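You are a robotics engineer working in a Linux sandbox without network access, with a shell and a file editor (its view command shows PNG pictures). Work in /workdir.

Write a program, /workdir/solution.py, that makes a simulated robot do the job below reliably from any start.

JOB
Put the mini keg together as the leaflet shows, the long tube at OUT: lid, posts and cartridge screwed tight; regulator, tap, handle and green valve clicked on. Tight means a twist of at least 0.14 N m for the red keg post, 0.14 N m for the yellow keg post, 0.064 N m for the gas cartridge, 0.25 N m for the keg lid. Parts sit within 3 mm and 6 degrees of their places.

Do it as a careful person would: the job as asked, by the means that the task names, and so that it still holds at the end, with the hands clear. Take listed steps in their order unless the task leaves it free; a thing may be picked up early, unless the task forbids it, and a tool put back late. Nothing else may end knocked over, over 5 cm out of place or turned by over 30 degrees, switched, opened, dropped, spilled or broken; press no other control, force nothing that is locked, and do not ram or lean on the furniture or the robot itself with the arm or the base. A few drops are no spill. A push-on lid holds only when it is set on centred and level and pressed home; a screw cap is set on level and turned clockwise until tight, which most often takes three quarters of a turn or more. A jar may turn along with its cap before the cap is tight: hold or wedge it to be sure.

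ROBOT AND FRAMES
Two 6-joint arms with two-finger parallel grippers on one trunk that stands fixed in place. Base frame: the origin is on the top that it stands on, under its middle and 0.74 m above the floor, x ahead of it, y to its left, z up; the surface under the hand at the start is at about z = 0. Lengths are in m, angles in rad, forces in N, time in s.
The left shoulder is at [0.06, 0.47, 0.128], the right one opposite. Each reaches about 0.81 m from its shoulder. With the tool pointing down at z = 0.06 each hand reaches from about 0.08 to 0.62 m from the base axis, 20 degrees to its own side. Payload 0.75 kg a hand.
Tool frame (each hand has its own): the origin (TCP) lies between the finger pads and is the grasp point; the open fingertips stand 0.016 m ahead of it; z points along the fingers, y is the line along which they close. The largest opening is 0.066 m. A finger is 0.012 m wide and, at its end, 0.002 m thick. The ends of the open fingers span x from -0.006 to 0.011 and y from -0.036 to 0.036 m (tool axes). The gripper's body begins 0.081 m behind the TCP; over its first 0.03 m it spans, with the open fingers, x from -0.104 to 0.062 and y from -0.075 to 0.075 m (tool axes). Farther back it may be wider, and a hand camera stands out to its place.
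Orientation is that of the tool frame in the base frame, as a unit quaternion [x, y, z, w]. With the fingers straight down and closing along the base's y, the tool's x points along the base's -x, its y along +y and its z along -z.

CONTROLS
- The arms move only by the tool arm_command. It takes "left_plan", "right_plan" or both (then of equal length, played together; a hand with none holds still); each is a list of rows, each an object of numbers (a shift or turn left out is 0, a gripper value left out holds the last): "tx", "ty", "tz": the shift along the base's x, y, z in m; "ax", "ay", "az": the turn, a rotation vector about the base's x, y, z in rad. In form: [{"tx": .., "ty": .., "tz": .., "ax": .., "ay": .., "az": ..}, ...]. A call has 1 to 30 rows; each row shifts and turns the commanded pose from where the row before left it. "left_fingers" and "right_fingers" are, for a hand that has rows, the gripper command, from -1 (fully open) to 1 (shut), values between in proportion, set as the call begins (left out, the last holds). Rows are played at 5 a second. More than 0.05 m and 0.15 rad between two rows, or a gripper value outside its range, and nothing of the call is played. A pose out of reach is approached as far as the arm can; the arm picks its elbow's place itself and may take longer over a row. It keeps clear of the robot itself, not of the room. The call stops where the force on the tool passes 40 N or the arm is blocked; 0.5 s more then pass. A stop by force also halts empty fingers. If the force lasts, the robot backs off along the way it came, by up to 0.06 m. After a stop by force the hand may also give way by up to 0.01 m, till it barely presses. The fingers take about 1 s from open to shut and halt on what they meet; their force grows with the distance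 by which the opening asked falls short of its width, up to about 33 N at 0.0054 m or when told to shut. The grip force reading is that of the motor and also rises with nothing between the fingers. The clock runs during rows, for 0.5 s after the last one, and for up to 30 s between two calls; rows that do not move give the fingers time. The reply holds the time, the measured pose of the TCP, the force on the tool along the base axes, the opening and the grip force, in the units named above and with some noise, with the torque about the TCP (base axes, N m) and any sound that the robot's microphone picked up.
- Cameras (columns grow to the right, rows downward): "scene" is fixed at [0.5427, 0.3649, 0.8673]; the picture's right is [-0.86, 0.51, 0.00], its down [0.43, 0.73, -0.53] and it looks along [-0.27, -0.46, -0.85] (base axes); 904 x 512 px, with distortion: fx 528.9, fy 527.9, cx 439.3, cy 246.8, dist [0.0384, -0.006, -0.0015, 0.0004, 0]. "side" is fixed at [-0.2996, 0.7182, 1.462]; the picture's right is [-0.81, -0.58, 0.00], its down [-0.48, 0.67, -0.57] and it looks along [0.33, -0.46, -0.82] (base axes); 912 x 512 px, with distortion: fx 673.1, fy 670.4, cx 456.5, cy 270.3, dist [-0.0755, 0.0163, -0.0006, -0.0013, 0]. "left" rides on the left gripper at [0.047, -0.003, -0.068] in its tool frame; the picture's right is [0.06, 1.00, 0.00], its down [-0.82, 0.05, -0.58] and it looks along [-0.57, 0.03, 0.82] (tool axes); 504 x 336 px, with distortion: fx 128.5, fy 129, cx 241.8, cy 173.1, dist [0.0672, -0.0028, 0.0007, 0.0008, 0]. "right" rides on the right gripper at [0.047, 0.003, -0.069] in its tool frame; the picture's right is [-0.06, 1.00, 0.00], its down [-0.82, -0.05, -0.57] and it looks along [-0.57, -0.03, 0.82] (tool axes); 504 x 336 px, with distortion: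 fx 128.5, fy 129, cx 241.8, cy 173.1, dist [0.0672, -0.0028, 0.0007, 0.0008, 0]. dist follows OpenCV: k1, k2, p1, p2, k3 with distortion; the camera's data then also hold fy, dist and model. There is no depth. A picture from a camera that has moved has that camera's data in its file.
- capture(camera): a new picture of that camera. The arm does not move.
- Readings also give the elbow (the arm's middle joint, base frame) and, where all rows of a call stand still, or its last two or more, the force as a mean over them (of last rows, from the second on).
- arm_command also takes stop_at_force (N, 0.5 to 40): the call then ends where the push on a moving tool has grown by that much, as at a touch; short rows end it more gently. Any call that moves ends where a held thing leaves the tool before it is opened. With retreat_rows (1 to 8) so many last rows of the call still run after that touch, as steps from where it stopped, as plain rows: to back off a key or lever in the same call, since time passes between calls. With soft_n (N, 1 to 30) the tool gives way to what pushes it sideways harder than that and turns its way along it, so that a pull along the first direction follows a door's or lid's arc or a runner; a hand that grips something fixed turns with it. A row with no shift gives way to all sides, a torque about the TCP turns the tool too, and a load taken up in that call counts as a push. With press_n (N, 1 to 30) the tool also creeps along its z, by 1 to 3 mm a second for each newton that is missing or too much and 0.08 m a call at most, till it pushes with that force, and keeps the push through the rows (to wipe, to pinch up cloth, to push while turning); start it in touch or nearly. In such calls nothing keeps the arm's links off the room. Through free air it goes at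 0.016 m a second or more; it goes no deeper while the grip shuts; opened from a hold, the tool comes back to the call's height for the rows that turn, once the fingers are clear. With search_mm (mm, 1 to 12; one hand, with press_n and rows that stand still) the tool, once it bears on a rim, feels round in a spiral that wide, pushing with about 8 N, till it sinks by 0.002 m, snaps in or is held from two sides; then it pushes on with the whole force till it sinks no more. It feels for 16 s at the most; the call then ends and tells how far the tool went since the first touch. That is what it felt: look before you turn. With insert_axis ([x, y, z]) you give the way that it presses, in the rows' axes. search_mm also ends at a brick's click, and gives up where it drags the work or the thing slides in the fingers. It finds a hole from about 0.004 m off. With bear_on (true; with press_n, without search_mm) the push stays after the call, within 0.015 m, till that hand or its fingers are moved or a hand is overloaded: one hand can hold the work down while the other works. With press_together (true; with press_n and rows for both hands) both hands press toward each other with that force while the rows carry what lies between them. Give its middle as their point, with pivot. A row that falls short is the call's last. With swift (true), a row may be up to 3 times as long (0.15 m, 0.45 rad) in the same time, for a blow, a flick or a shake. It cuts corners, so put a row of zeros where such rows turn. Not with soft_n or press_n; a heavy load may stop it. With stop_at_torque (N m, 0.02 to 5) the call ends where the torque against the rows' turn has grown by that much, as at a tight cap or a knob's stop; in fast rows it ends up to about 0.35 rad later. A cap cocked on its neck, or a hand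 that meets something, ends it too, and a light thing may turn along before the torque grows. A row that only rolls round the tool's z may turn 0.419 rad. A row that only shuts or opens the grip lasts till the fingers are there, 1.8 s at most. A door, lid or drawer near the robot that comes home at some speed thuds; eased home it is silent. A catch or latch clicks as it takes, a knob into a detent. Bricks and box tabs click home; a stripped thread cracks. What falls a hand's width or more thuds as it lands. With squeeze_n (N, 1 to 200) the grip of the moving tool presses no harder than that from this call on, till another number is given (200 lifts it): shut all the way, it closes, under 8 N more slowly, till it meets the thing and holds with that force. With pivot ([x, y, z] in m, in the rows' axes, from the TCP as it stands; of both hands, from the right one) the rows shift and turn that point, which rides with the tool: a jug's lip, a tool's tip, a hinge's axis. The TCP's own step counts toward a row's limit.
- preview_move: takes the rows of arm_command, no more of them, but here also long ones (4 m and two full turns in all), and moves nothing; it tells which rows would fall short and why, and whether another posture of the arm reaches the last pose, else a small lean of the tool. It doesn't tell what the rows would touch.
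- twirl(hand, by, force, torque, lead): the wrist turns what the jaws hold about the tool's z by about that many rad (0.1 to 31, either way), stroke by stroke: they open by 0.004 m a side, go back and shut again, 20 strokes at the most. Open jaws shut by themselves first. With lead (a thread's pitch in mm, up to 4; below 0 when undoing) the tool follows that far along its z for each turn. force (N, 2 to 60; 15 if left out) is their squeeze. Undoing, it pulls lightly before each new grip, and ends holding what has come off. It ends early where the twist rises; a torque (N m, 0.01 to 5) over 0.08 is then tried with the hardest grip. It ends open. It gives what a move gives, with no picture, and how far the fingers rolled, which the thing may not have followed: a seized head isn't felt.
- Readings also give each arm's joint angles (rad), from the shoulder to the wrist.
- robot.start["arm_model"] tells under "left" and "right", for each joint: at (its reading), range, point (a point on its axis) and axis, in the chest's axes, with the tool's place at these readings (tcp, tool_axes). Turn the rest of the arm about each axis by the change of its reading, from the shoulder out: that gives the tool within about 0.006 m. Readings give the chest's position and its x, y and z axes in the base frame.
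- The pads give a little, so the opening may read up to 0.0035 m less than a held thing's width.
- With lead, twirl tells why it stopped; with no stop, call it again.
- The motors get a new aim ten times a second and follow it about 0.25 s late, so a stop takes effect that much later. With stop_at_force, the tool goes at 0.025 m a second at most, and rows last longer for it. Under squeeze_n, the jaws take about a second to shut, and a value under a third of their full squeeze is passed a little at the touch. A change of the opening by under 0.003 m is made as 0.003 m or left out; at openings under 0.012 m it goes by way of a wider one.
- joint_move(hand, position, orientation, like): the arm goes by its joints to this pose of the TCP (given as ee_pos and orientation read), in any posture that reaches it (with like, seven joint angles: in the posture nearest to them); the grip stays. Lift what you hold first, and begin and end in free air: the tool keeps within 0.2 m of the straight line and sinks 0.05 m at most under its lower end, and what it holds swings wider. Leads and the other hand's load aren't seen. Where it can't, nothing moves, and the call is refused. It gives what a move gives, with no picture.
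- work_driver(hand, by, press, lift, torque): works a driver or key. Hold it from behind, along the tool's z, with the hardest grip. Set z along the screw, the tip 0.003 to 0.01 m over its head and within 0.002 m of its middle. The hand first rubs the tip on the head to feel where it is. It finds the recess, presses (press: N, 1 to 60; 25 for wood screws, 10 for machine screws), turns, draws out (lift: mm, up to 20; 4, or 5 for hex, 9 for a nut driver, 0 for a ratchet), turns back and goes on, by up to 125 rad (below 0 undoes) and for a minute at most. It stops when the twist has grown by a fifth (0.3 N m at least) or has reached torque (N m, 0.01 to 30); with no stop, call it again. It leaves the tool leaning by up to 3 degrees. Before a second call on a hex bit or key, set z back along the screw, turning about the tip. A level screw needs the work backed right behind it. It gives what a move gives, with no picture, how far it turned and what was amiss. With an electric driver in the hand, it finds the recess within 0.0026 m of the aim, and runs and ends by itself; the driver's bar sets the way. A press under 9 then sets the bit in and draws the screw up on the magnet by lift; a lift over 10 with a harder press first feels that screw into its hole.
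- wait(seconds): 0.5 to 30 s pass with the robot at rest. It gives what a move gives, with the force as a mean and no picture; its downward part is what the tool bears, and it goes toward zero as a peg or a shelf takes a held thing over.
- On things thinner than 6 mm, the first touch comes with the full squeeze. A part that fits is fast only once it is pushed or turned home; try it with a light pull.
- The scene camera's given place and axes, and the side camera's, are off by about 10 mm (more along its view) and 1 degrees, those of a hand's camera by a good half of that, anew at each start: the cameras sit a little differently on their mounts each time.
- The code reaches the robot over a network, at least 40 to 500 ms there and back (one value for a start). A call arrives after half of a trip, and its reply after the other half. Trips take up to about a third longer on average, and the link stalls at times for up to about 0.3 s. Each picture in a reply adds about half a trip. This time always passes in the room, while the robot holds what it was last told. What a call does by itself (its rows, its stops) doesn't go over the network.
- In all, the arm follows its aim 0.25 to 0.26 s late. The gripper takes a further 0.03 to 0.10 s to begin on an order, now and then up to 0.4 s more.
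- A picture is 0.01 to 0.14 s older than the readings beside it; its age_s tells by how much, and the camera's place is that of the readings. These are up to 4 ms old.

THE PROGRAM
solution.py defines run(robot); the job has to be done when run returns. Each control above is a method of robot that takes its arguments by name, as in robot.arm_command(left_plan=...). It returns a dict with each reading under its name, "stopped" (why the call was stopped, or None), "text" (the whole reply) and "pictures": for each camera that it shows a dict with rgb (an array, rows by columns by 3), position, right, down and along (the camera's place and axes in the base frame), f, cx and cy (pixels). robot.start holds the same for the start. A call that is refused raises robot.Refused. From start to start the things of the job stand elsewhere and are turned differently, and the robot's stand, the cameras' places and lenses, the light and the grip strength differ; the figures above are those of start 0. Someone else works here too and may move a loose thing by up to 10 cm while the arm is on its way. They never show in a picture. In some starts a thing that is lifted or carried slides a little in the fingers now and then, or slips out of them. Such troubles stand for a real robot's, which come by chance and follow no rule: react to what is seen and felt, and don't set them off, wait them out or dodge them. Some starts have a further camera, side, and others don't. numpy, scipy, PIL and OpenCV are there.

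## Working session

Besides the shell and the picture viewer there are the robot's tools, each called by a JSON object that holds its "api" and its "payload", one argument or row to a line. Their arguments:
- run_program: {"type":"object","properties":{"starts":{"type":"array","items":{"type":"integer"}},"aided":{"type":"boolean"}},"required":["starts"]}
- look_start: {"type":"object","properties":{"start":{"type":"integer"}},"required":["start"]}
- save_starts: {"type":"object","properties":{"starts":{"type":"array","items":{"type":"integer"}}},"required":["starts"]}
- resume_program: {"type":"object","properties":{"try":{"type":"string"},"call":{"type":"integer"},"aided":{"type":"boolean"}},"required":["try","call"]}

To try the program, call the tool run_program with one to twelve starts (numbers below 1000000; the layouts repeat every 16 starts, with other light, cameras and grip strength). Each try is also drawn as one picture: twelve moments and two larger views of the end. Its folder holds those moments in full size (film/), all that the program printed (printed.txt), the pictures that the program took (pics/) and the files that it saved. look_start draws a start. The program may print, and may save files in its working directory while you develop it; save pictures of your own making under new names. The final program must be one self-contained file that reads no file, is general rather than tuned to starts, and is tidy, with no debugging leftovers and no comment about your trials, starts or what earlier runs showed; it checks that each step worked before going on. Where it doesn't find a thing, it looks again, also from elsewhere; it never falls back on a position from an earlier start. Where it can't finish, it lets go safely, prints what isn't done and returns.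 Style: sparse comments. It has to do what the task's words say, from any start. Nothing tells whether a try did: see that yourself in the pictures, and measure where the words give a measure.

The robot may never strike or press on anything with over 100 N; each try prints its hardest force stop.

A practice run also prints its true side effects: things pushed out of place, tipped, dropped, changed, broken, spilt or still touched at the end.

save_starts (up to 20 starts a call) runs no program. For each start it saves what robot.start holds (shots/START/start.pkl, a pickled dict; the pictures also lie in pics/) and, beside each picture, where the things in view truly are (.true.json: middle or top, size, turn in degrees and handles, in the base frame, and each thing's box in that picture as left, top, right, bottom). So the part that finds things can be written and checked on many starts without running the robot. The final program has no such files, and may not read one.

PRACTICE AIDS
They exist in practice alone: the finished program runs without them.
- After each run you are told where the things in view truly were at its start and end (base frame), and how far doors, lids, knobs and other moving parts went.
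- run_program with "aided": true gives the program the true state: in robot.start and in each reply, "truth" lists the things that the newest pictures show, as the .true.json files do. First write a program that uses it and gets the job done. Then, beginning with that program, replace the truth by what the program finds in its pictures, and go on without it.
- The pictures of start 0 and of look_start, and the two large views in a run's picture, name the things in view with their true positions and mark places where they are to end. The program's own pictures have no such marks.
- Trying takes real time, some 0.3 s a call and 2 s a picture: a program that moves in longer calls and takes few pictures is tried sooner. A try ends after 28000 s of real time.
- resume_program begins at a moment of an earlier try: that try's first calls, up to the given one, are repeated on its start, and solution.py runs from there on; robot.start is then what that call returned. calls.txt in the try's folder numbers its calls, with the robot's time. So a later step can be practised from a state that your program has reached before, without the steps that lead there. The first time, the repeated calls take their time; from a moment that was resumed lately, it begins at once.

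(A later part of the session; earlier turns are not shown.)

```bash
cd /workdir; cat src/30_kinds.py; cat dev/entry.py; cat dev/wrap.py 2>/dev/null | head -120; ls runs | tail -15; ls runs/080_start158 ; cat runs/080_start158/printed.txt
```

```text
# ---------------------------------------------------------------- the things of the job

class Solid:
    """A box, or a cylinder along its z, that the arms keep clear of."""

    bore = -1.

    def __init__(self, place, half, round=False):
        self.place, self.half, self.round = place, np.array(half), round

    def distance(self, points, T=np.eye(4)):
        P = np.abs(carry(inverse(T @ self.place), points))
        a, b, c = (P[..., k] - self.half[k] for k in range(3))
        if self.round:
            radius = np.hypot(P[..., 0], P[..., 1])
            a, b = radius - self.half[0], self.bore - radius
        outside = np.sqrt(sum(np.maximum(d, 0) ** 2 for d in (a, b, c)))
        return outside + np.minimum(np.maximum(np.maximum(a, b), c), 0)


def drum(radius, z0, z1, place=np.eye(4)):
    half = np.array([radius, radius, (z1 - z0) / 2]) * MM
    return Solid(place @ shift(z=(z0 + z1) / 2 * MM), half, round=True)


def box(low, high, place=np.eye(4)):
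    low, high = np.array(low) * MM, np.array(high) * MM
    return Solid(place @ frame(p=(low + high) / 2), (high - low) / 2)


def rod(start, end, radius, colour, soft=()):
    length = norm(np.subtract(end, start))
    return Lathe([(0, 0), (radius, 0), (radius, length), (0, length)], colour,
                 frame(bend(UP, np.subtract(end, start)), np.array(start) * MM), soft)


def filling(body):
    """Cylinders that fill the outside of a turned body."""
    return [drum(max(a[0], b[0]), a[1], b[1], body.place)
            for a, b in zip(body.v / MM, body.v[1:] / MM) if b[1] > a[1]]


class Kind:
    """The shape of a thing: bodies give its edges, solids its bulk."""

    def __init__(self, name, bodies, solids, middle=(0, 0, 0), rests=(np.eye(4),)):
        self.name, self.bodies, self.solids, self.rests = name, bodies, solids, rests
        self.middle, self.holes, self.holds = np.array(middle) * MM, np.zeros((0, 3)), ()


# A place to hold a part, in mm: aside shifts the hand along its y, deeper along its z.
Grip = collections.namedtuple('Grip', 'height width aside deeper cost', defaults=(0, 0, 0))


class Part(Kind):
    """A part, upright on z = 0 as it is to sit; lies: (tilt, roll in degrees, likelihood) of its rests."""

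    def __init__(self, name, bodies, lies, grips, squeeze=200.):
        self.grips, self.squeeze, self.odds = grips, squeeze, [odds for _, _, odds in lies]
        self.skin = np.vstack([body.corners() for body in bodies])
        self.height, self.foot = self.skin[:, 2].max(), norm(self.skin[self.skin[:, 2] < MM]).max()
        turns = [turn(Y, tilt * DEG) @ turn(Z, roll * DEG) for tilt, roll, _ in lies]
        axis_middle = UP * self.height / 2
        rests = [frame(R, -(R @ axis_middle) * [1, 1, 0] - UP * (self.skin @ R[2]).min()) for R in turns]
        super().__init__(name, bodies, sum(map(filling, bodies), []), axis_middle / MM, rests)
        step = np.sqrt(self.height * np.ptp(self.skin[:, 0])) / 4.5
        self.coats = [(body.colour, *body.surface(step / (1 + (body.colour == 'steel'))))
                      for body in bodies]
        self.round = all(np.array_equal(body.place, np.eye(4)) for body in bodies)
        self.stands = self.height < 4 * self.foot


class Thing:
    taken_from = None

    def __init__(self, kind, pose):
        self.kind, self.pose = kind, pose

    @property
    def middle(self):
        return carry(self.pose, self.kind.middle)

    def distance(self, points):
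        return np.min([s.distance(points, self.pose) for s in self.kind.solids], axis=0)


def obstacle(name, *solids):
    return Thing(Kind(name, [], solids), np.eye(4))


def tube(name, length, shaft_grip):
    """A tube swings when it is held by its flange, unless the fingers reach well down its shaft."""
    profile = [(0, 0), (3.8, 0), (3.8, length - 2), (7, length - 2), (7, length), (3, length), (3, length - 1)]
    bodies = [Lathe(profile[:3], 'mirror', soft=(2,)), Lathe(profile[2:], 'steel', soft=(0, 4))]
    grips = [Grip(shaft_grip, 7.6), Grip(length - 1, 12, deeper=11, cost=length / 60), Grip(length - 1, 14, cost=4)]
    return Part(name, bodies, [(0, 0, 1), (90 - 183 / length, 0, 0.8)], grips)


def post(name, colour):
    profile = [(0, 13), (8.2, 13), (8.2, 0), (12.9, 0), (12.9, 14.2), (8.7, 14.2), (8.7, 32.8), (3, 32.8),
               (3, 20)]
    return Part(name, [Lathe(profile, colour, soft=(1, 8))], [(90, 0, 1), (0, 0, 1), (180, 0, 0.8)],
                [Grip(9, 25.8), Grip(25, 17.4)])


def coupler(colour):
    return Lathe([(0, 17), (9.4, 17), (9.4, 0), (15, 0), (15, 17.5), (12.5, 17.5), (12.5, 31), (0, 31)],
                 colour, soft=(1,))


def block(name, x, y, z, holes, floor, holds):
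    rims = [Lines(ring(r, 8, z) + [along, 0, 0]) for along, r in holes]
    kind = Kind(name, [Block(x, y, z), *rims], [box((-x / 2, -y / 2, 0), (x / 2, y / 2, z))], (0, 0, z))
    kind.holes, kind.holds = np.array([(along, 0, floor) for along, _ in holes]) * MM, holds
    return kind


DECK, PORT_X, PORT_TOP, NECK_TOP, LID_TOP = 114., 58., 124., 126., 132.
LABEL = np.array([47.5, -34., DECK])
PORT = [(7, DECK), (7, PORT_TOP), (4.7, PORT_TOP), (4.7, 90)]
KEG = Kind('keg', [
    Lathe([(0, 0), (87.6, 0), (87.6, 12), (86, 12), (86, 109.6), (82.2, DECK), (18.2, DECK),
           (18.2, NECK_TOP), (16.2, NECK_TOP), (16.2, 60)], soft=(2, 3, 9)),
    *(Lathe(PORT, place=shift(side * PORT_X * MM), soft=(3,)) for side in (-1, 1)),
    *(rectangle(*LABEL * [side, 1, 1], 12.2, 7) for side in (-1, 1))],
    [drum(88, 0, 14), drum(86, 0, DECK), drum(18, 0, NECK_TOP),
     *(drum(7, 0, PORT_TOP, shift(side * PORT_X * MM)) for side in (-1, 1))], (0, 0, DECK))
KEG_BULK = Lathe([(0, 0), (90, 0), (90, DECK), (0, DECK)])

LEAN = frame(turn(Y, 30 * DEG))
LEAFLET = Kind('leaflet', [Sheet(carry(LEAN, np.array([(0, -210, 310), (0, -210, 0), (0, 210, 0), (0, 210, 310)])))],
               [box((0, -212, 0), (120, 212, 315), LEAN)])

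# Another job's battery, leads, jar and leaflet, from between the plugs of its blue lead.
OTHER_KIT = Kind('other kit', [], [
    box((-260, -110, 0), (-194, 8, 39)), box((-240, -132, 0), (-214, 30, 9)), box((-183, -170, 0), (29, 30, 9)),
    box((-260, 45, 0), (300, 300, 140)), box((10, 25, 0), (300, 300, 300))])

GASKET = Part('gasket', [Lathe([(20.2, 0), (27, 0), (27, 6), (20.2, 6), (20.2, 0)], 'orange', soft=(4,))],
              [(0, 0, 1)], [Grip(4.5, 7.6, 23.2), Grip(4.5, 7.6, -23.2)], 15.)
GASKET.solids[0].bore = 20.2 * MM
LID = Part('lid', [Lathe([(19.5, 0), (26.8, 0), (26.8, 14)], 'mirror', soft=(2,)),
                   Lathe([(26.8, 14), (5, 14), (5, 8)], 'steel', soft=(2,))],
           [(0, 0, 1)], [Grip(9, 53.6)])
VALVE = Part('green valve', [Lathe([(0, 0), (4.6, 0), (4.6, 6), (8.7, 6), (8.7, 20.8), (7.5, 22), (0, 22)],
                                   'green', soft=(4, 5))],
             [(90, 0, 1), (0, 0, 0.8), (180, 0, 0.8)], [Grip(16, 17.4)])
TUBES = SHORT_TUBE, LONG_TUBE = tube('short tube', 36, 25), tube('long tube', 106, 84)
POPPET = Part('poppet', [Lathe([(0, 0), (2.5, 0), (2.5, 7.2), (5, 7.2), (5, 19)], 'mirror', soft=(2, 4)),
                         Lathe([(5, 19), (5, 21.8), (2.6, 23.2), (2.6, 26), (0, 26)], 'steel', soft=(0, 2))],
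              [(0, 0, 1), (90, 0, 0.8)], [Grip(17, 10)])
SLENDER = (*TUBES, POPPET)
RED_POST, YELLOW_POST = post('red post', 'red'), post('yellow post', 'yellow')
REGULATOR = Part('regulator', [
    coupler('steel'), Lathe([(9.6, 31), (9.6, 40), (4.8, 40), (4.8, 32), (0, 32)], 'steel', soft=(3,)),
    rod((0, -12, 34), (0, -22, 34), 13.2, 'black')], [(98.5, -7, 1), (98.5, 187, 1), (0, 0, 0.9)],
    [Grip(11, 30), Grip(26, 25), Grip(27, 34.5, -4.75), Grip(27, 34.5, 4.75)])
TAP = Part('tap', [
    coupler('black'), rod((0, 0, 31), (0, 0, 41), 2.8, 'steel', (1,)),
    rod((0, -12, 24.5), (0, -36, 24.5), 4, 'steel', (1, 2)), rod((0, -36, 24.5), (0, -46.5, 11.5), 4, 'steel', (1,))],
    [(98, 14, 1), (98, 166, 1), (0, 0, 0.9)], [Grip(11, 30), Grip(26, 25)])
HANDLE = Part('handle', [Lathe([(0, 9), (4, 9), (4, 0), (9.6, 0), (9.6, 10), (12, 44), (9, 50), (0, 50)],
                               'brown', soft=(1,))], [(87, 0, 1), (0, 0, 0.9)], [Grip(40, 23.6)])
CARTRIDGE = Part('cartridge', [Lathe([(0, 0), (4, 0), (4, 8), (8.9, 18.3), (8.9, 56), (4.8, 64), (0, 64)],
                                     'gold', soft=(2, 3, 4))], [(90, 0, 1)], [Grip(36, 17.8), Grip(50, 17.8)])
BLOCKS = [block('tube block', 150, 60, 22, [(-54, 4.5), (-18, 4.5), (18, 3.2), (54, 3.2)], 4, TUBES),
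          block('cartridge block', 50, 50, 30, [(0, 9.5)], 4, (CARTRIDGE,)),
          block('valve block', 44, 44, 16, [(0, 5)], 10, (VALVE,))]
TUBE_BLOCK, CARTRIDGE_BLOCK, VALVE_BLOCK = BLOCKS  # dev
PARTS = [GASKET, LID, VALVE, SHORT_TUBE, LONG_TUBE, POPPET, POPPET, RED_POST, YELLOW_POST, REGULATOR, TAP,
         HANDLE, CARTRIDGE]
import sys; sys.path.insert(0,'/workdir/dev')
from wrap import whole as run
"""dev entry: the real run() with logging, truth lines and a state saved after each step"""
import sys; sys.path.insert(0,'/workdir/dev')
import lib
from lib import *
Thing.__str__=lambda p:(lambda t:'err '+str(np.round((p.middle-t['centre'])*1e3).astype(int).tolist())+f' tilt {t["tilt"]:.0f}' if t else '')(truth_of(p.kind,p.middle))
_complete=Bench.complete; _init=Bench.__init__; _recover=Bench.recover; _sits=Bench.sits
def save(B,k): dump(dict(w=B.world,B=B,n=ROBOT[0].n,k=k),f'state{k}.pkl'); note('SAVED',k,'t',float(B.world.reading['clock']))
def complete(B,step):
    _complete(B,step)
    if step.thread: say_truth(step.kind,carry(B.keg.pose,step.seat[:3,3]))
    save(B,len(B.done))
def init(B,w): _init(B,w); save(B,0)
_load=Bench.sight_load; _mark=Bench.mark_seated; EXTRA=[0]
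def case(name,**k):
    os.makedirs('cases',exist_ok=True); dump(dict(truth=getattr(ROBOT[0],'truth',[]),**k),f'cases/{ROBOT[0].n:04}_{name}.pkl')
def sits(B,part,step,pictures):
    case('sits',B=B,part=part,k=STEPS.index(step),pictures=pictures)
    r=_sits(B,part,step,pictures); say_truth(step.kind,carry(B.keg.pose,step.seat[:3,3])); return r
def load(B,pictures):
    case('load',B=B,pictures=pictures); return _load(B,pictures)
def mark(B,part,step):
    if EXTRA[0] and step.kind in (SHORT_TUBE,LONG_TUBE,POPPET):
        note('EXTRA'); B.sits(part,step,close_views(B.world,carry(B.keg.pose@part.seat,UP*part.kind.height)))
    _mark(B,part,step)
Bench.sight_load=load; Bench.mark_seated=mark
Bench.complete=complete; Bench.__init__=init; Bench.sits=sits
@guarded
def whole(robot):
    os.system('cp -r /workdir/src src'); lib.run(robot)
def rest_of(path,last=13,sought=[]):
    @guarded
    def run(robot):
        S=resumed(robot,glob.glob('/workdir/runs/'+path)[0]); B=S['B']; B.__class__=Bench
        B.done=dict(zip(STEPS,B.seated)); B.sought=getattr(B,'sought',[])+sought
        for t in B.world.things:
            if t.kind.name=='leaflet': t.kind=LEAFLET
        try:
            for _ in range(16):
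                left=[s for s in STEPS[:last] if s not in B.done]
                if left: B.complete(left[0])
        except Trouble as e: print('Stopped',e)
        clear_away(B.world,B)
    return run
077_start154
077_start155
077_start156
078_start148
079_start148
080_start157
080_start158
080_start159
080_start160
080_start161
080_start162
080_start163
080_start164
080_start165
080_start166
calls.txt
film
film.png
pics
printed.txt
solution.py
Stopped: the long tube is not where it was.
Not done: long tube, poppet, poppet, red post, yellow post, regulator, tap, cartridge, handle
```

```bash
cd /workdir; sed -n '/def complete/,$p' src/85_steps.py; grep -n "def " src/85_steps.py; cat dev/lib.py | head -150
```

```text
    def complete(self, step):
        self.part, self.world.snaps, self.world.tried = None, 0, []
        keep = False
        for failures in range(ATTEMPTS):
            try:
                if failures:
                    self.recover(step, keep)
                return self.attempt(step)
            except Exception as trouble:
                note('TROUBLE', trouble if isinstance(trouble, Trouble) else __import__('traceback').format_exc())
                keep = not keep and not isinstance(trouble, BadGrip)
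                if failures == ATTEMPTS - 1:
                    raise
7:    def __init__(self, pitch, turns, height, width, squeeze, push, twist):
18:    def __init__(self, kind, x, z, play, heights, thread=None, click=False):
47:def shows_flange(picture, port):
66:    def watch(self, arm, step, home):
93:    def both_looks(self, arm):
96:    def aim(self, arm, least=0.17):
109:    def hover(self, arm, step):
119:    def centre(self, arm, spot, within):
125:    def lower(self, arm, step, seat):
140:    def first_odds(self, arm, step):
151:    def insert(self, arm, step):
180:    def square(self, arm):
189:    def entered(self, arm, step):
196:    def sink(self, arm, height):
208:    def click(self, arm):
220:    def pat(self, arm):
230:    def sits(self, part, step, pictures):
238:        def covered(picture, keg):
251:    def inspect(self, part, step, steep=False):
256:    def mark_seated(self, part, step):
263:    def screw(self, part, step):
277:            def sunk(angle):
280:            def turned(angles):
305:    def stroke(self, arm, part, arc, thread, turned):
332:    def take(self, part, step):
342:    def poppet_stands(self, step):
352:    def fetch(self, step):
365:    def attempt(self, step):
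384:    def recover(self, step, keep):
415:    def complete(self, step):
"""loads the concatenated sources as this module's namespace, plus drawing helpers"""
import os
os.environ.setdefault('OPENBLAS_NUM_THREADS','1')
import glob, pickle, json, time, sys
for _f in sorted(glob.glob(os.environ.get('LIBSRC','/workdir/src')+'/*.py')): exec(compile(open(_f).read(),_f,'exec'))
np.set_printoptions(precision=4, suppress=True, linewidth=170)
def montage(ims,cols,out='/workdir/tmp/a.png'):
    h=max(i.shape[0] for i in ims); w=max(i.shape[1] for i in ims)
    M=np.zeros((h*((len(ims)+cols-1)//cols),w*cols,3),np.uint8)
    for k,i in enumerate(ims): M[k//cols*h:k//cols*h+i.shape[0],k%cols*w:k%cols*w+i.shape[1]]=i
    cv2.imwrite(out,M[...,::-1])
def draw(p,uvs=(),size=400,box=None,text='',gamma=1,pad=8,rgb=None):
    """box: (x0,y0,x1,y1), 'auto' (round the first point set) or None (whole)"""
    rgb=p.rgb if rgb is None else rgb
    if isinstance(box,str):
        if len(uvs[0]): lo,hi=uvs[0].min(0),uvs[0].max(0); r=(hi-lo).max()/2+pad; c=(lo+hi)/2; box=np.r_[c-r,c+r]
        else: box=None
    if box is None: box=(0,0,rgb.shape[1],rgb.shape[0])
    s=size/(box[2]-box[0]); A=np.array([[s,0,-box[0]*s],[0,s,-box[1]*s]],float)
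    im=cv2.warpAffine(rgb,A,(size,int((box[3]-box[1])*s+.5)),flags=cv2.INTER_CUBIC)
    if gamma!=1: im=(255*(im/255.)**gamma).astype(np.uint8)
    for uv,col in zip(uvs,[(0,255,0),(255,0,255),(0,255,255),(0,0,255),(255,255,0)]*9):
        for u in np.reshape(uv,(-1,2)): cv2.circle(im,tuple(np.round(np.clip((u-box[:2])*s,-999,9999)*16).astype(int)),13,col,-1,cv2.LINE_AA,4)
    if text: cv2.putText(im,text,(3,13),0,.45,(0,0,0),3); cv2.putText(im,text,(3,13),0,.45,(255,255,255),1)
    return im
def oldpic(f):
    d=pickle.load(open(f[:-4]+'.pkl','rb')); d['rgb']=cv2.imread(f)[...,::-1].copy(); p=Picture(d); p.state=d['state']; p.truth=d['truth']; return p
class Tape:
    """records every reply for replay"""
    def __init__(s,robot):
        s.robot=robot; s.start=robot.start; s.Refused=robot.Refused; s.n=0; s.f=open('tape.pkl','wb'); pickle.dump(('start',{},robot.start),s.f); s.t0=time.time()
    def __getattr__(s,name):
        if name.startswith('__'): raise AttributeError(name)
        def call(**k):
            s.n+=1
            try: r=getattr(s.robot,name)(**k)
            except s.Refused as e:
                print('REFUSED',name,e); pickle.dump((name,k,{'refused':str(e)}),s.f); raise
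            lean=dict(r); lean['pictures']={c:{**p,'rgb':cv2.imencode('.png',p['rgb'])[1]} for c,p in (r.get('pictures') or {}).items()}
            pickle.dump((name,k,lean),s.f); s.f.flush(); s.last=r
            if r.get('truth'): s.truth=r['truth']
            if r.get('stopped'): print('  [stop]',s.n,name,r['stopped'])
            return r
        return call
def tape(run):
    f=open(f'{run}/tape.pkl','rb'); out=[]
    while True:
        try: out.append(pickle.load(f))
        except Exception: return out
def unpack(r):
    r=dict(r); r['pictures']={c:{**p,'rgb':cv2.imdecode(p['rgb'],1)} for c,p in r['pictures'].items()}; return r
class Replay:
    class Refused(Exception): pass
    def __init__(s,run,n=0): s.T=tape(run); s.start=s.T[0][2]; s.n=n
    def __getattr__(s,name):
        if name.startswith('__'): raise AttributeError(name)
        def call(**k):
            s.n+=1; n,_,r=s.T[s.n]
            assert n==name,(s.n,n,name)
            if 'refused' in r: raise s.Refused(r['refused'])
            if r.get('truth'): s.truth=r['truth']
            return unpack(r)
        return call
class _P(pickle.Pickler):
    def persistent_id(s,o):
        if isinstance(o,(Tape,Replay)): return 'robot'
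        if isinstance(o,Kind):
            for k,v in globals().items():
                if v is o: return k
    def reducer_override(s,o):
        if isinstance(o,Picture):
            d={k:v for k,v in o.__dict__.items() if k not in('cache','rgb','free')}
            return _pic,(cv2.imencode('.png',o.rgb)[1],cv2.imencode('.png',o.free)[1]),d
        return NotImplemented
def _pic(rgb,free):
    p=Picture.__new__(Picture); p.rgb=cv2.imdecode(rgb,1); p.free=cv2.imdecode(free,0); return p
def dump(o,name): _P(open(name,'wb')).dump(o)
def undump(name,robot=None):
    class U(pickle.Unpickler):
        def persistent_load(s,k): return robot if k=='robot' else globals()[k]
    return U(open(name,'rb')).load()
def truths(start):
    out={}
    for f in glob.glob(f'/workdir/shots/{start%16}/pics/*.true.json'):
        for t in json.load(open(f))['things']: out[t['name'],tuple(t['centre'])]=t
    return list(out.values())
def start_no(): return int(os.getcwd().split('start')[-1].split('_')[0])

NAMES={'lid gasket':GASKET,'keg lid':LID,'relief valve':VALVE,'short dip tube':SHORT_TUBE,'long dip tube':LONG_TUBE,'poppet valve':POPPET,'red keg post':RED_POST,'yellow keg post':YELLOW_POST,'gas regulator':REGULATOR,'tap coupler':TAP,'tap handle':HANDLE,'gas cartridge':CARTRIDGE,'tube block':TUBE_BLOCK,'cartridge block':CARTRIDGE_BLOCK,'valve block':VALVE_BLOCK}

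# ---- debugging hooks
SHOWN=[0]; ROBOT=[None]
def note(*words):
    out=[]
    for x in words:
        if isinstance(x,np.ndarray) and x.ndim: out.append('['+' '.join(f'{v:.1f}' for v in x.ravel())+']')
        elif isinstance(x,(float,np.floating,np.ndarray)): out.append(f'{float(x):.2f}')
        else: out.append(str(x))
    open('log.txt','a').write(f'{getattr(ROBOT[0],"n",0):4} '+' '.join(out)+'\n')
def shown(name,picture,*fits):
    os.makedirs('my',exist_ok=True); SHOWN[0]+=1
    uvs=[picture.project(edge_points(picture,k.bodies,T,spacing=4)[0]) for k,T in fits]
    k,T=fits[0]; u=picture.project(carry(T,k.skin if hasattr(k,'skin') else KEG.bodies[0].corners())); lo,hi=u.min(0),u.max(0); r=max((hi-lo).max()/2+14,32); c=(lo+hi)/2; box=np.r_[c-r,c+r]
    n=getattr(ROBOT[0],"n",0)
    im=np.hstack([draw(picture,(),300,box,f'{n} {name}'),draw(picture,uvs,300,box)])
    cv2.imwrite(f'my/{n:04}_{name}.png',im[...,::-1])
def truth_of(kind,near=None):
    tr=[t for t in getattr(ROBOT[0],'truth',[]) if NAMES.get(t['name']) is kind or (kind is KEG and t['name']=='mini keg')]
    if near is not None: tr.sort(key=lambda t:norm(near-t['centre']))
    return tr[0] if tr else None
def say_truth(kind,near=None):
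    t=truth_of(kind,near); k=truth_of(KEG)
    if t and k:
        rel=turn(Z,-k['yaw']*DEG)@(np.array(t['centre'])-[*k['centre'][:2],0])
        note('TRUTH',kind.name,rel*1e3,'yaw',t['yaw'],'tilt',t['tilt'],'keg',np.array(k['centre'])*1e3,k['yaw'],k['tilt'],{a:b for a,b in t.items() if a not in('name','centre','size','yaw','tilt','box','foot_top_z')} or '')
    else: note('TRUTH none',kind.name,t)
Solid.bore=-1.
def guarded(f):
    def run(robot):
        robot=ROBOT[0]=Tape(robot)
        try: f(robot)
        except Exception as e:
            import traceback; note(traceback.format_exc()[-900:]); print('EXC',repr(e)[:150])
    return run
def resumed(robot,path):
    S=undump(path,robot); w=S['w']; w.reading=robot.start; w.robot=robot; w.tried=[]; robot.n=S['n']; return S
def said(w): return [l for l in w.reading['text'].split('\n') if not l.startswith(('left','right','clock','chest'))]
def true_pose(p):
    t=truth_of(p.kind,p.middle); return frame(p=np.r_[np.array(t['centre'])[:2]-p.middle[:2],0])@p.pose
def best_plan(w,keg,p,seat,lift=0,rise=0.02,arms=None):
    low=carry(p.pose,p.kind.skin)[:,2].min(); p.pose=shift(z=-low+(.004 if any(len(t.kind.holes) and t.distance(p.pose[:3,3]+UP*.005)<0 for t in w.things) else 0))@p.pose
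    yc=np.where(HEADINGS==0,0,0 if p.kind.round else 3.)
    plan=min([Plan(a,pick_costs(a,p),place_costs(a,p.kind,keg.pose@seat@shift(z=lift),rise,[p]),p.kind,yc) for a in arms or w.arms],key=lambda p:p.cost)
    note('====',p.kind.name,plan.arm.side,'cost',plan.cost,'lean',plan.lean/DEG,'depth',plan.depth*1e3,'at',plan.point*1e3,'yaw',plan.yaw/DEG,'low',low*1e3)
    assert np.isfinite(plan.cost); return plan
def fetch(B,p,plan,seat,height):
    arm=plan.arm; park(B.world.other(arm))
    for k in range(4):
        try:
            B.pick(p,plan); return B.hover(plan,seat,height)
        except Stopped as e:
            assert 'left the tool' in str(e)
            note('LOST'); arm.load=None; arm.set_fingers(plan.opening); arm.look(); say_truth(p.kind,p.middle); p.pose=true_pose(p)
def rel(B,arm,seat):
    D=inverse(B.keg.pose@seat)@arm.pose@arm.grip; return np.r_[D[:3,3]*1e3,rotvec(bend(UP,D[:3,2]))[:2]/DEG]
def get_plan(B,p,seat,lift=0,rise=0.02):
    w=B.world; keg=B.keg; yc=np.where(HEADINGS==0,0,0 if p.kind.round else 3.)
    places={a:place_costs(a,p.kind,keg.pose@seat@shift(z=lift),rise,[p]) for a in w.arms}
    for k in range(2):
        picks={a:pick_costs(a,p) for a in w.arms}
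```

```bash
cd /workdir; sed -n '440,900p' runs/080_start158/calls.txt | cut -c1-60 | awk 'NR%1==0' | grep -n capture | awk '{print $0}' | head -150 | cut -c1-50 | paste - - - ; wc -l runs/080_start158/calls.txt; ls runs/080_start158/pics | tail -5
```

```text
1:440 913.0 s capture	5:444 927.5 s capture	9:448 934.7 s capture
11:450 938.7 s capture	13:452 942.8 s capture	15:454 946.6 s capture
17:456 952.2 s capture	19:458 956.0 s capture	21:460 958.7 s capture
23:462 962.5 s capture	25:464 965.2 s capture	27:466 970.0 s capture
29:468 973.7 s capture	31:470 977.3 s capture	33:472 983.1 s capture
35:474 986.4 s capture	37:476 990.6 s capture	39:478 996.3 s capture
41:480 999.9 s capture	43:482 1004.6 s capture	45:484 1008.0 s capture
47:486 1012.0 s capture	49:488 1015.5 s capture	51:490 1019.1 s capture
54:493 1034.8 s capture	56:495 1039.8 s capture	58:497 1044.2 s capture
60:499 1058.1 s capture	62:501 1061.1 s capture	64:503 1064.8 s capture
68:507 1069.6 s capture	69:508 1070.0 s capture	71:510 1073.8 s capture
73:512 1077.3 s capture	75:514 1079.5 s capture	77:516 1083.2 s capture
79:518 1086.0 s capture	81:520 1092.2 s capture	83:522 1095.7 s capture
85:524 1099.1 s capture	88:527 1105.4 s capture	90:529 1108.3 s capture
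92:531 1112.5 s capture	94:533 1116.3 s capture	96:535 1120.2 s capture
98:537 1123.9 s capture	100:539 1127.5 s capture	102:541 1130.8 s capture
104:543 1134.6 s capture	106:545 1140.3 s capture	108:547 1144.1 s capture
110:549 1148.9 s capture	113:552 1160.7 s capture	115:554 1166.7 s capture
117:556 1171.6 s capture	119:558 1181.1 s capture	122:561 1185.2 s capture
124:563 1189.8 s capture	126:565 1201.3 s capture	128:567 1206.5 s capture
130:569 1210.3 s capture	134:573 1215.1 s capture	135:574 1215.4 s capture
137:576 1219.3 s capture	139:578 1221.4 s capture	141:580 1225.0 s capture
143:582 1226.9 s capture	145:584 1231.9 s capture	147:586 1234.9 s capture
149:588 1238.4 s capture	151:590 1241.8 s capture	153:592 1244.5 s capture
155:594 1248.7 s capture	157:596 1252.6 s capture	159:598 1257.6 s capture
161:600 1260.8 s capture	163:602 1264.9 s capture	165:604 1267.3 s capture
167:606 1270.9 s capture	169:608 1276.9 s capture	171:610 1279.0 s capture
173:612 1284.0 s capture	175:614 1286.8 s capture	177:616 1292.5 s capture
179:618 1297.3 s capture	182:621 1310.5 s capture	184:623 1316.1 s capture
186:625 1321.7 s capture	189:628 1332.3 s capture	191:630 1337.3 s capture
193:632 1341.7 s capture	195:634 1357.1 s capture	197:636 1360.0 s capture
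199:638 1363.8 s capture	203:642 1368.6 s capture	204:643 1369.1 s capture
206:645 1372.9 s capture	208:647 1376.5 s capture	210:649 1378.6 s capture
212:651 1382.4 s capture	214:653 1385.2 s capture	216:655 1391.1 s capture
218:657 1394.7 s capture	220:659 1398.2 s capture	222:661 1403.5 s capture
224:663 1406.5 s capture	226:665 1410.7 s capture	228:667 1414.4 s capture
230:669 1419.1 s capture	232:671 1422.8 s capture	234:673 1426.5 s capture
236:675 1429.8 s capture	238:677 1433.7 s capture	240:679 1439.4 s capture
242:681 1443.2 s capture	244:683 1448.0 s capture	247:686 1460.4 s capture
249:688 1466.4 s capture	251:690 1471.3 s capture	253:692 1482.2 s capture
255:694 1485.4 s capture	257:696 1490.0 s capture	259:698 1504.4 s capture
261:700 1509.6 s capture	263:702 1513.4 s capture	267:706 1518.3 s capture
268:707 1518.7 s capture	270:709 1522.7 s capture	272:711 1524.8 s capture
274:713 1528.5 s capture	276:715 1530.6 s capture	278:717 1535.7 s capture
280:719 1538.6 s capture	282:721 1542.2 s capture	284:723 1545.6 s capture
286:725 1548.3 s capture	288:727 1552.5 s capture	290:729 1556.5 s capture
292:731 1561.5 s capture	294:733 1564.6 s capture	296:735 1568.8 s capture
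298:737 1571.1 s capture	300:739 1574.7 s capture	302:741 1580.7 s capture
304:743 1582.8 s capture	306:745 1587.8 s capture	308:747 1590.5 s capture
310:749 1596.2 s capture	312:751 1601.0 s capture	315:754 1612.7 s capture
903 runs/080_start158/calls.txt
957_right.png
959_right.json
959_right.png
962_left.json
962_left.png
```

```bash
cd /workdir; sed -n '325,430p' src/85_steps.py; cat src/70_plan.py
```

```text
            part.tight = part.firm > 2 or near_end and twist > 2.4
            log.append(f'{"S" * int(stopped)}{"X" * int(slipped)}{part.torques[-1] * 100:.0f}/{arm.read("wrist_force")[2]:.0f}')  # dev
            if slipped:
                break
        note('stroke', ' '.join(log), arm.opening * 1e3, 'turns', part.turns, part.tight)
        return angle

    def take(self, part, step):
        """Picks a part up in a way that serves at its seat; gives the arm."""
        arms, kind = self.world.arms, part.kind
        seat = self.keg.pose @ step.seat @ shift(z=step.lift)
        places = {arm: place_costs(arm, kind, seat, step.clear - step.lift + 0.016, step.play, [part]) for arm in arms}
        plan = self.choose(part, places, (HEADINGS != 0) * (0. if kind.round else 15.))
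        part.seat = step.seat @ spin(plan.yaw)
        self.pick(part, plan)
        return plan.arm

    def poppet_stands(self, step):
        """Before a post hides it: whether its poppet is still in the port. If not, that step is open again."""
        under = next(other for other in STEPS if other.kind is POPPET and other.seat[0, 3] == step.seat[0, 3])
        poppet = self.done[under]
        if self.inspect(poppet, under) or self.inspect(poppet, under, steep=True):
            return True
        self.seated.remove(self.done.pop(under))
        self.find_again(poppet)
        return False

    def fetch(self, step):
        """The part for a step. One that is nowhere to be found may have slipped into its seat."""
        parts = self.loose(step.kind) or [self.search(step.kind)]
        part = max(parts, key=lambda part: part.middle[1]) if parts[0] else Thing(step.kind, self.keg.pose @ step.seat)
        part.seat = step.seat
        if not parts[0]:
            if not self.inspect(part, step):
                raise Trouble(f'the {step.kind.name} was not found')
            self.world.things.append(part)
            if not step.click:
                self.mark_seated(part, step)
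        return part

    def attempt(self, step):
        part = self.part = self.part or self.fetch(step)
        if part not in self.seated:
            if step.thread is POST_THREAD and not any(arm.load for arm in self.world.arms):
                if not self.poppet_stands(step):
                    return
            arm = next((arm for arm in self.world.arms if arm.load), None) or self.take(part, step)
            self.hover(arm, step)
            self.insert(arm, step)
            self.let_go(arm)
            if step.kind is GASKET:
                self.pat(arm)
            if not step.click and not self.sits(part, step, self.both_looks(arm)):
                raise Trouble(f'the {part.kind.name} is not in its seat')
            self.mark_seated(part, step)
        if not part.tight:
            self.screw(part, step)
        self.done[step] = part

    def recover(self, step, keep):
        """Frees the hands and looks where the keg and the part now are. keep: go on with a held part."""
        part, arms = self.part, self.world.arms
        seat = self.keg.pose @ step.seat
        for arm in arms:
            foot = carry(arm.pose, arm.grip[:3, 3]) - seat[:3, 3] if arm.load else np.ones(3)
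            deep = step.inside - foot[2]
            in_port = step.kind in TUBES and deep > 0 and norm(foot[:2]) < min(0.004 + 0.2 * deep, 0.012)
            if arm.load and (in_port or step.click and self.world.snaps):
                arm.relax()
                self.let_go(arm)
            self.free_hand(arm, max(0.02, step.clear + 0.01 - foot[2]) if norm(foot[:2]) < 0.02 else 0.02)
        arm = max(arms, key=lambda arm: effort(arm.q, home_angles(arm)) + 9 * bool(arm.load))
        if arm.load and not (keep and abs(arm.opening - arm.plan.held) < 3 * MM):
            self.set_aside(arm)
        self.find_keg(arm)
        if part in self.seated and not part.tight and part.turns < 0.5:
            self.seated.remove(part)
            part.seat = step.seat
        if not part or arm.load or part in self.seated:
            return
        if step.click and self.world.snaps:
            return self.mark_seated(part, step)
        if norm((part.middle - carry(self.keg.pose, part.seat[:3, 3]))[:2]) < 0.04 and self.inspect(part, step):
            part.pose = self.keg.pose @ part.seat @ shift(z=step.rest)
            if not step.click:
                self.mark_seated(part, step)
        else:
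            self.find_again(part)
            self.part = None

    def complete(self, step):
        self.part, self.world.snaps, self.world.tried = None, 0, []
        keep = False
        for failures in range(ATTEMPTS):
            try:
                if failures:
                    self.recover(step, keep)
                return self.attempt(step)
            except Exception as trouble:
                note('TROUBLE', trouble if isinstance(trouble, Trouble) else __import__('traceback').format_exc())
                keep = not keep and not isinstance(trouble, BadGrip)
                if failures == ATTEMPTS - 1:
                    raise
# ---------------------------------------------------------------- choosing grasps

HEADINGS = np.arange(24) * 15 * DEG
LEANS = np.arange(-23, 25) * 7.5 * DEG
DEPTHS = np.array([13.5, 11., 8.]) * MM
PAD = np.array([(TIP[0] / MM + x, 0.2 + 0.097 * (16 - z), z) for z in np.arange(16, -30, -1.6)
                for x in np.linspace(min(-6, 0.36 * z - 10.3), max(6, 8.2 - 0.2 * z), 9)]) * MM
BACK_OFF, PLAY, RELEASE = 0.028, 0.014, 0.008


class Grasps:
    """All ways to hold a kind of part, by grip, heading, lean and depth.

    The last grip takes the part by its two ends, which only serves to move it on the table."""

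    def __init__(self, kind):
        grips = np.array(kind.grips + [Grip(kind.height / 2 / MM, kind.height / MM, cost=1)])
        index = grid(*(np.arange(len(a)) for a in (grips, HEADINGS, LEANS, DEPTHS)))
        self.shape = tuple(index.max(0) + 1)
        height, self.width, aside, deeper = grips[index[:, 0], :4].T * MM
        heading, self.lean, depth = HEADINGS[index[:, 1]], LEANS[index[:, 2]], DEPTHS[index[:, 3]]
        # Held across its axis by the very tips, a thick round part may shoot out of the fingers.
        tipped = (depth > DEPTHS[1]) * np.sin(self.lean) ** 2 * ramp(self.width, 0.01, 0.025)
        self.cost = grips[index[:, 0], 4] + 0.5 * ramp(depth, DEPTHS[-1], DEPTHS[0]) + 2.5 * tipped
        self.depth = depth - deeper  # dev
        self.by_ends = index[:, 0] == len(kind.grips)
        self.point = np.stack([aside * np.sin(heading), -aside * np.cos(heading), height], 1)
        self.axes = turn(X, self.by_ends * np.pi / 2) @ turn(Z, heading)
        self.tool = (frame(self.axes, self.point) @ tool_frame(np.zeros(3), 0., self.lean)
                     @ shift(-TIP[0], 0, deeper - depth))
        self.fits = ~self.by_ends | (np.abs(np.sin(heading)) < 0.01) & kind.round & (0.02 < kind.height < 0.056)
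        part = Thing(kind, np.eye(4))
        for width in np.unique(self.width[self.fits]):
            own = self.fits & (self.width == width)
            tools = self.tool[own]
            gaps = part.distance(carry(tools, both_fingers(PAD, width))).reshape(len(tools), 2, -1).min(2)
            clear = (part.distance(carry(tools, BODY_BALLS[:, :3])) > BODY_BALLS[:, 3]).all(1)
            self.fits[own] = ((gaps > -0.3 * MM) & (gaps < 1.2 * MM)).all(1) & clear


@functools.lru_cache(None)
def grasps_of(kind):
    return Grasps(kind)


def posture_cost(arm, q):
    """Grows near the ends of the joints' ranges, with the arm stretched or folded and the forearm rolled."""
    q = q - arm.facing * np.eye(6)[0]
    return (3 * ramp(np.minimum(q - JOINT_LOW, JOINT_HIGH - q).min(-1), 0.25, 0) ** 2
            + 2 * ramp(q[..., 2], 1.1, 0.45) ** 2 + 3 * ramp(q[..., 2], 2.45, 2.7) ** 2 + 0.3 * np.abs(q[..., 3]))


def access_cost(arm, tools, widths, play, ways, ignore):
    """How awkward it is to work at these frames, with the fingers from widths to play wider.

    The hand also has to shift by each of the ways."""
    q = arm.solve(np.array([tools] + [frame(p=way) @ tools for way in ways]))
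    cost = np.where(arm.reaches(q).all(0), posture_cost(arm, q).max(0), np.inf)
    ignore = [*ignore, arm.world.other(arm)]
    tips = np.flatnonzero(norm(hand_balls(0)[:, :3] - TIP) < 0.02)
    for width in np.unique(widths):
        own = np.flatnonzero(np.isfinite(cost) & (widths == width))
        if len(own):
            centres, radii = arm.balls(q[:, own], min(width + play, WIDE))
            ends = np.concatenate([centres[:, :, tips], arm.balls(q[:1, own], width)[0][:, :, tips]])
            near = arm.world.room(ends, radii[tips], arm, ignore).min(0)
            far = arm.world.room(np.delete(centres, tips, 2), np.delete(radii, tips), arm, ignore).min(0)
            cost[own] += np.where((near > -MM) & (far > MM),
                                  8 * ramp(near, 2.5 * MM, -MM) ** 2 + 6 * ramp(far, 14 * MM, 0) ** 2, np.inf)
    return cost


def grounded(world, part):
    """The part's pose with the error in its height taken out, and how far it must rise to be free."""
    low = carry(part.pose, part.kind.skin)[:, 2].min()
    for thing in world.things:
        for hole in carry(thing.pose, thing.kind.holes):
            if norm(hole - part.pose[:3, 3]) < 0.008:
                return shift(z=hole[2] - low) @ part.pose, thing.middle[2] - hole[2] + 0.012
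    level = min((0, DECK * MM, LID_TOP * MM), key=lambda level: abs(level - low))
    return shift(z=(level - low) * (abs(level - low) < 0.01)) @ part.pose, 0.03 if level else 0.015


def play_at(arm, part, tools, widths, rise):
    """The costs of taking a part at these frames, and the fingers' play: less if it lies hemmed in."""
    ways = [-BACK_OFF * tools[:, :3, 2], UP * rise]
    wide = access_cost(arm, tools, widths, PLAY, ways, [part])
    if wide.min(initial=np.inf) > 3:
        narrow = access_cost(arm, tools, widths, RELEASE, ways, [part]) + 1.5
        if narrow.min(initial=np.inf) < wide.min(initial=np.inf):
            return narrow, RELEASE
    return wide, PLAY


def pick_costs(arm, part):
    grasps = grasps_of(part.kind)
    pose, rise = grounded(arm.world, part)
    tools = pose @ grasps.tool
    cost = np.full(len(tools), np.inf)
    own = grasps.fits & (tools[:, 2, 2] < -0.15) & (np.abs(tools[:, 2, 1]) < 0.55)
    cost[own] = (play_at(arm, part, tools[own], grasps.width[own], rise)[0]
                 + grasps.cost[own] + 4 * np.abs(tools[own, 2, 1]))
    for failed in arm.world.tried:
        alike = ramp((tools[:, :3, :3] * failed[:3, :3]).sum((1, 2)), 2.3, 3)
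        cost += 3.5 * alike * (norm(tools[:, :3, 3] - failed[:3, 3]) < 0.04)
    return cost.reshape(grasps.shape)


def place_costs(arm, kind, seat, rise, play, ignore):
    """By the hand's heading at the seat.

    Leaning a little to the camera's side shows the seat best; a level hand or a stretched arm
    misses a fine fit."""
    grasps = grasps_of(kind)
    own = ~grasps.by_ends & (np.abs(grasps.lean) < 91 * DEG)
    tools, cost = seat @ grasps.tool[own], np.full(len(own), np.inf)
    ways = [-BACK_OFF * tools[:, :3, 2], UP * rise]
    foot = carry(inverse(grasps.tool[own] @ arm.mount()), np.zeros(3))
    stretch = ramp(np.nan_to_num(arm.solve(tools)[:, 2]), 1.4, 0.7)
    cost[own] = (access_cost(arm, tools, grasps.width[own], RELEASE, ways, ignore)
                 + 1.5 * (grasps.lean[own] - 0.2) ** 2 + 8 * ramp(-foot[:, 1] / foot[:, 2], 0.7, 1.2) ** 2
                 + 6 * MM / play * stretch ** 2 + 4 * ramp(np.abs(grasps.lean[own]), 70 * DEG, 90 * DEG))
    return cost.reshape(grasps.shape)


class Plan:
    """One of a kind's grasps, for an arm; yaw is how the part will be turned at its seat."""

    def __init__(self, arm, kind, index, cost, yaw=0.):
        grasps = grasps_of(kind)
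        k = np.ravel_multi_index(index, grasps.shape)
        self.arm, self.cost, self.yaw = arm, cost, yaw
        self.tool, self.point, self.width, self.axes = grasps.tool[k], grasps.point[k], grasps.width[k], grasps.axes[k]
        self.lean, self.depth = grasps.lean[k], grasps.depth[k]  # dev
        self.opening = min(self.width + PLAY, WIDE)


def cheapest(plans):
    return min(plans, key=lambda plan: plan.cost)


def best_grasp(arm, kind, costs):
    return Plan(arm, kind, np.unravel_index(costs.argmin(), costs.shape), costs.min())


def best_transfer(arm, kind, pick, place, yaw_cost):
    steps = np.arange(len(HEADINGS))
    total = pick[:, :, None] + place[:, None] + yaw_cost[steps - steps[:, None]][..., None, None]
    grip, taken, put, lean, depth = np.unravel_index(total.argmin(), total.shape)
    return Plan(arm, kind, (grip, taken, lean, depth), total.min(), HEADINGS[put - taken])


def free_spots(world, part, count=2):
    """For each arm, roomy places on the table that it reaches with ease."""
    xs, ys = np.arange(0.14, 0.5, 0.01), np.arange(-0.5, 0.24, 0.01)
    cells = grid(xs, ys, [0.01]).reshape(len(xs), -1, 3)
    room = np.min([thing.distance(cells) for thing in world.things if thing is not part], axis=0)
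    spots = []
    for arm in world.arms:
        ease = np.minimum(room, 0.11) - 0.3 * np.abs(norm((cells - arm.shoulder)[..., :2]) - 0.38)
        spots += [cells[k] * [1, 1, 0] for k in peaks(ease, count, 8) if room[k] > 0.035]
    return spots


def on_table(kind, T):
    """The pose T moved to stand on the table at the origin."""
    return shift(*-carry(T, kind.middle)[:2], -carry(T, kind.skin)[:, 2].min()) @ T


def table_poses(world, part, lying):
    """Free places to stand a part on, and to lay it in the way of one pose."""
    kind = part.kind
    rests = [np.eye(4)] if lying[2, 2] > 0.95 else [on_table(kind, lying), np.eye(4)][:1 + int(kind.stands)]
    return [frame(p=spot) @ spin(yaw) @ rest for spot in free_spots(world, part) for rest in rests
            for yaw in ([0] if kind.round and rest[2, 2] > 0.95 else HEADINGS[::3])]


def way_round(world, part, picks, places, yaw_cost):
    """Total cost, grasp and new pose for first moving a part to where it is better taken from."""
    start, kind, ways = part.pose, part.kind, [(np.inf, None, None)]
    for part.pose in table_poses(world, part, kind.rests[0] if start[2, 2] < -0.7 else start):
        again = {arm: pick_costs(arm, part) for arm in world.arms}
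        first = cheapest(best_grasp(arm, kind, picks[arm] + again[arm]) for arm in again)
        second = cheapest(best_transfer(arm, kind, again[arm], places[arm], yaw_cost) for arm in again)
        ways.append((first.cost + min(second.cost, 40), first, part.pose))
    part.pose = start
    return min(ways, key=lambda way: way[0])


def best_stroke(arm, part, height, width):
    """A grasp for screwing a part in, at the start of the longest arc that the hand can turn."""
    best = Plan(arm, part.kind, (0, 0, 0, 0), np.inf)
    best.width, best.opening, best.point = width, min(width + PLAY, WIDE), UP * height
    for lean in span(25, 5) * DEG:
        tools = tool_frame(best.point, HEADINGS, lean) @ shift(z=-DEPTHS[1])
        costs = np.tile(access_cost(arm, part.pose @ tools, np.full(len(tools), width), PLAY,
                                    [UP * 0.012, UP * -0.003], [part]), 2)
        for last, count in itertools.product(range(len(tools)), range(3, len(tools))):
            cost = costs[last:last + count].max() + 30 / count + 8 * abs(lean)
            if cost < best.cost:
                best.cost, best.arc = cost, HEADINGS[count - 1]
                best.lean = lean  # dev
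                best.tool = tools[(last + count - 1) % len(tools)]
    return best
```

```bash
cd /workdir; sed -n '425,500p' runs/080_start158/calls.txt | cut -c1-200; cat runs/080_start158/pics/962_left.json; ls runs/080_start158/pics | sed -n '1,8p'; cat dev/ports.py; nproc
```

```text
425 899.5 s arm_command
426 900.6 s arm_command
427 901.5 s arm_command
428 902.3 s arm_command
429 903.2 s arm_command
430 904.1 s arm_command
431 905.0 s arm_command
432 906.2 s arm_command
433 907.5 s arm_command
434 907.7 s capture
435 907.9 s capture
436 909.5 s arm_command
437 910.5 s arm_command
438 912.6 s arm_command
439 912.8 s capture
440 913.0 s capture
441 923.0 s arm_command
442 923.9 s joint_move
443 927.3 s arm_command
444 927.5 s capture
445 928.7 s arm_command
446 929.8 s arm_command
447 934.6 s arm_command
448 934.7 s capture
449 938.5 s arm_command
450 938.7 s capture
451 942.6 s arm_command
452 942.8 s capture
453 946.4 s arm_command
454 946.6 s capture
455 952.1 s arm_command
456 952.2 s capture
457 955.8 s arm_command
458 956.0 s capture
459 958.6 s arm_command
460 958.7 s capture
461 962.3 s arm_command
462 962.5 s capture
463 965.1 s arm_command
464 965.2 s capture
465 969.8 s arm_command
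466 970.0 s capture
467 973.6 s arm_command
468 973.7 s capture
469 977.1 s arm_command
470 977.3 s capture
471 982.9 s arm_command
472 983.1 s capture
473 986.3 s arm_command
474 986.4 s capture
475 990.4 s arm_command
476 990.6 s capture
477 996.2 s arm_command
478 996.3 s capture
479 999.7 s arm_command
480 999.9 s capture
481 1004.5 s arm_command
482 1004.6 s capture
483 1007.9 s arm_command
484 1008.0 s capture
485 1011.8 s arm_command
486 1012.0 s capture
487 1015.4 s arm_command
488 1015.5 s capture
489 1018.9 s arm_command
490 1019.1 s capture
491 1024.7 s arm_command
492 1034.6 s arm_command
493 1034.8 s capture
494 1039.7 s arm_command
495 1039.8 s capture
496 1044.0 s arm_command
497 1044.2 s capture
498 1058.0 s arm_command
499 1058.1 s capture
500 1060.9 s arm_command
{"position": [0.3446, 0.4193, 0.1715], "right": [0.5093, -0.8515, -0.125], "down": [-0.1312, -0.2203, 0.9666], "along": [-0.8506, -0.4759, -0.2239], "f": 128.5, "cx": 241.8, "cy": 173.1, "fy": 129.0, "dist": [0.0672, -0.0028, 0.0007, 0.0008, 0], "model": "radial", "age_s": 0.041}000_left.json
000_left.png
000_right.json
000_right.png
000_scene.json
000_scene.png
000_side.json
000_side.png
"""crops round a port from a run's own pictures: ports.py RUN x y [from to n]"""
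import sys, glob, json, os, cv2, numpy as np
def crops(run, p, a, b, n, size=128, half=0.032):
    out=[]
    for f in sorted(glob.glob(run+'/pics/*.json'), key=lambda f:int(os.path.basename(f).split('_')[0])):
        k=int(os.path.basename(f).split('_')[0]); c=json.load(open(f))
        if not a<=k<=b or 'scene' in f or 'side' in f: continue
        d=np.array(p)-c['position']; x,y,z=d@np.array([c['right'],c['down'],c['along']]).T
        if z<0.03 or np.linalg.norm(d)>0.2: continue
        r2=(x*x+y*y)/z/z; s=1+c['dist'][0]*r2+c['dist'][1]*r2*r2
        u,v=c['cx']+c['f']*x/z*s,c['cy']+c['fy']*y/z*s
        if not(20<u<484 and 15<v<320): continue
        w=half/z*c['f']*s; im=cv2.imread(f[:-5]+'.png')
        M=np.array([[2*w/size,0,u-w],[0,2*w/size,v-w]])
        t=cv2.warpAffine(im,M,(size,size),flags=cv2.WARP_INVERSE_MAP|cv2.INTER_CUBIC)
        cv2.putText(t,str(k),(2,11),0,0.4,(0,255,255),1); out.append(t)
    if len(out)>n: out=[out[i] for i in np.linspace(0,len(out)-1,n).round().astype(int)]
    return out+[np.zeros((size,size,3),np.uint8)]*(n-len(out))
if __name__=='__main__':
    run=glob.glob('/workdir/runs/'+sys.argv[1]+'*')[0]; x,y=map(float,sys.argv[2:4]); a,b,n=map(int,sys.argv[4:7])
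    o=crops(run,[x,y,0.128],a,b,n)
    cv2.imwrite('/workdir/tmp/a.png',np.vstack([np.hstack(o[i:i+10]) for i in range(0,n,10)]))
2
```

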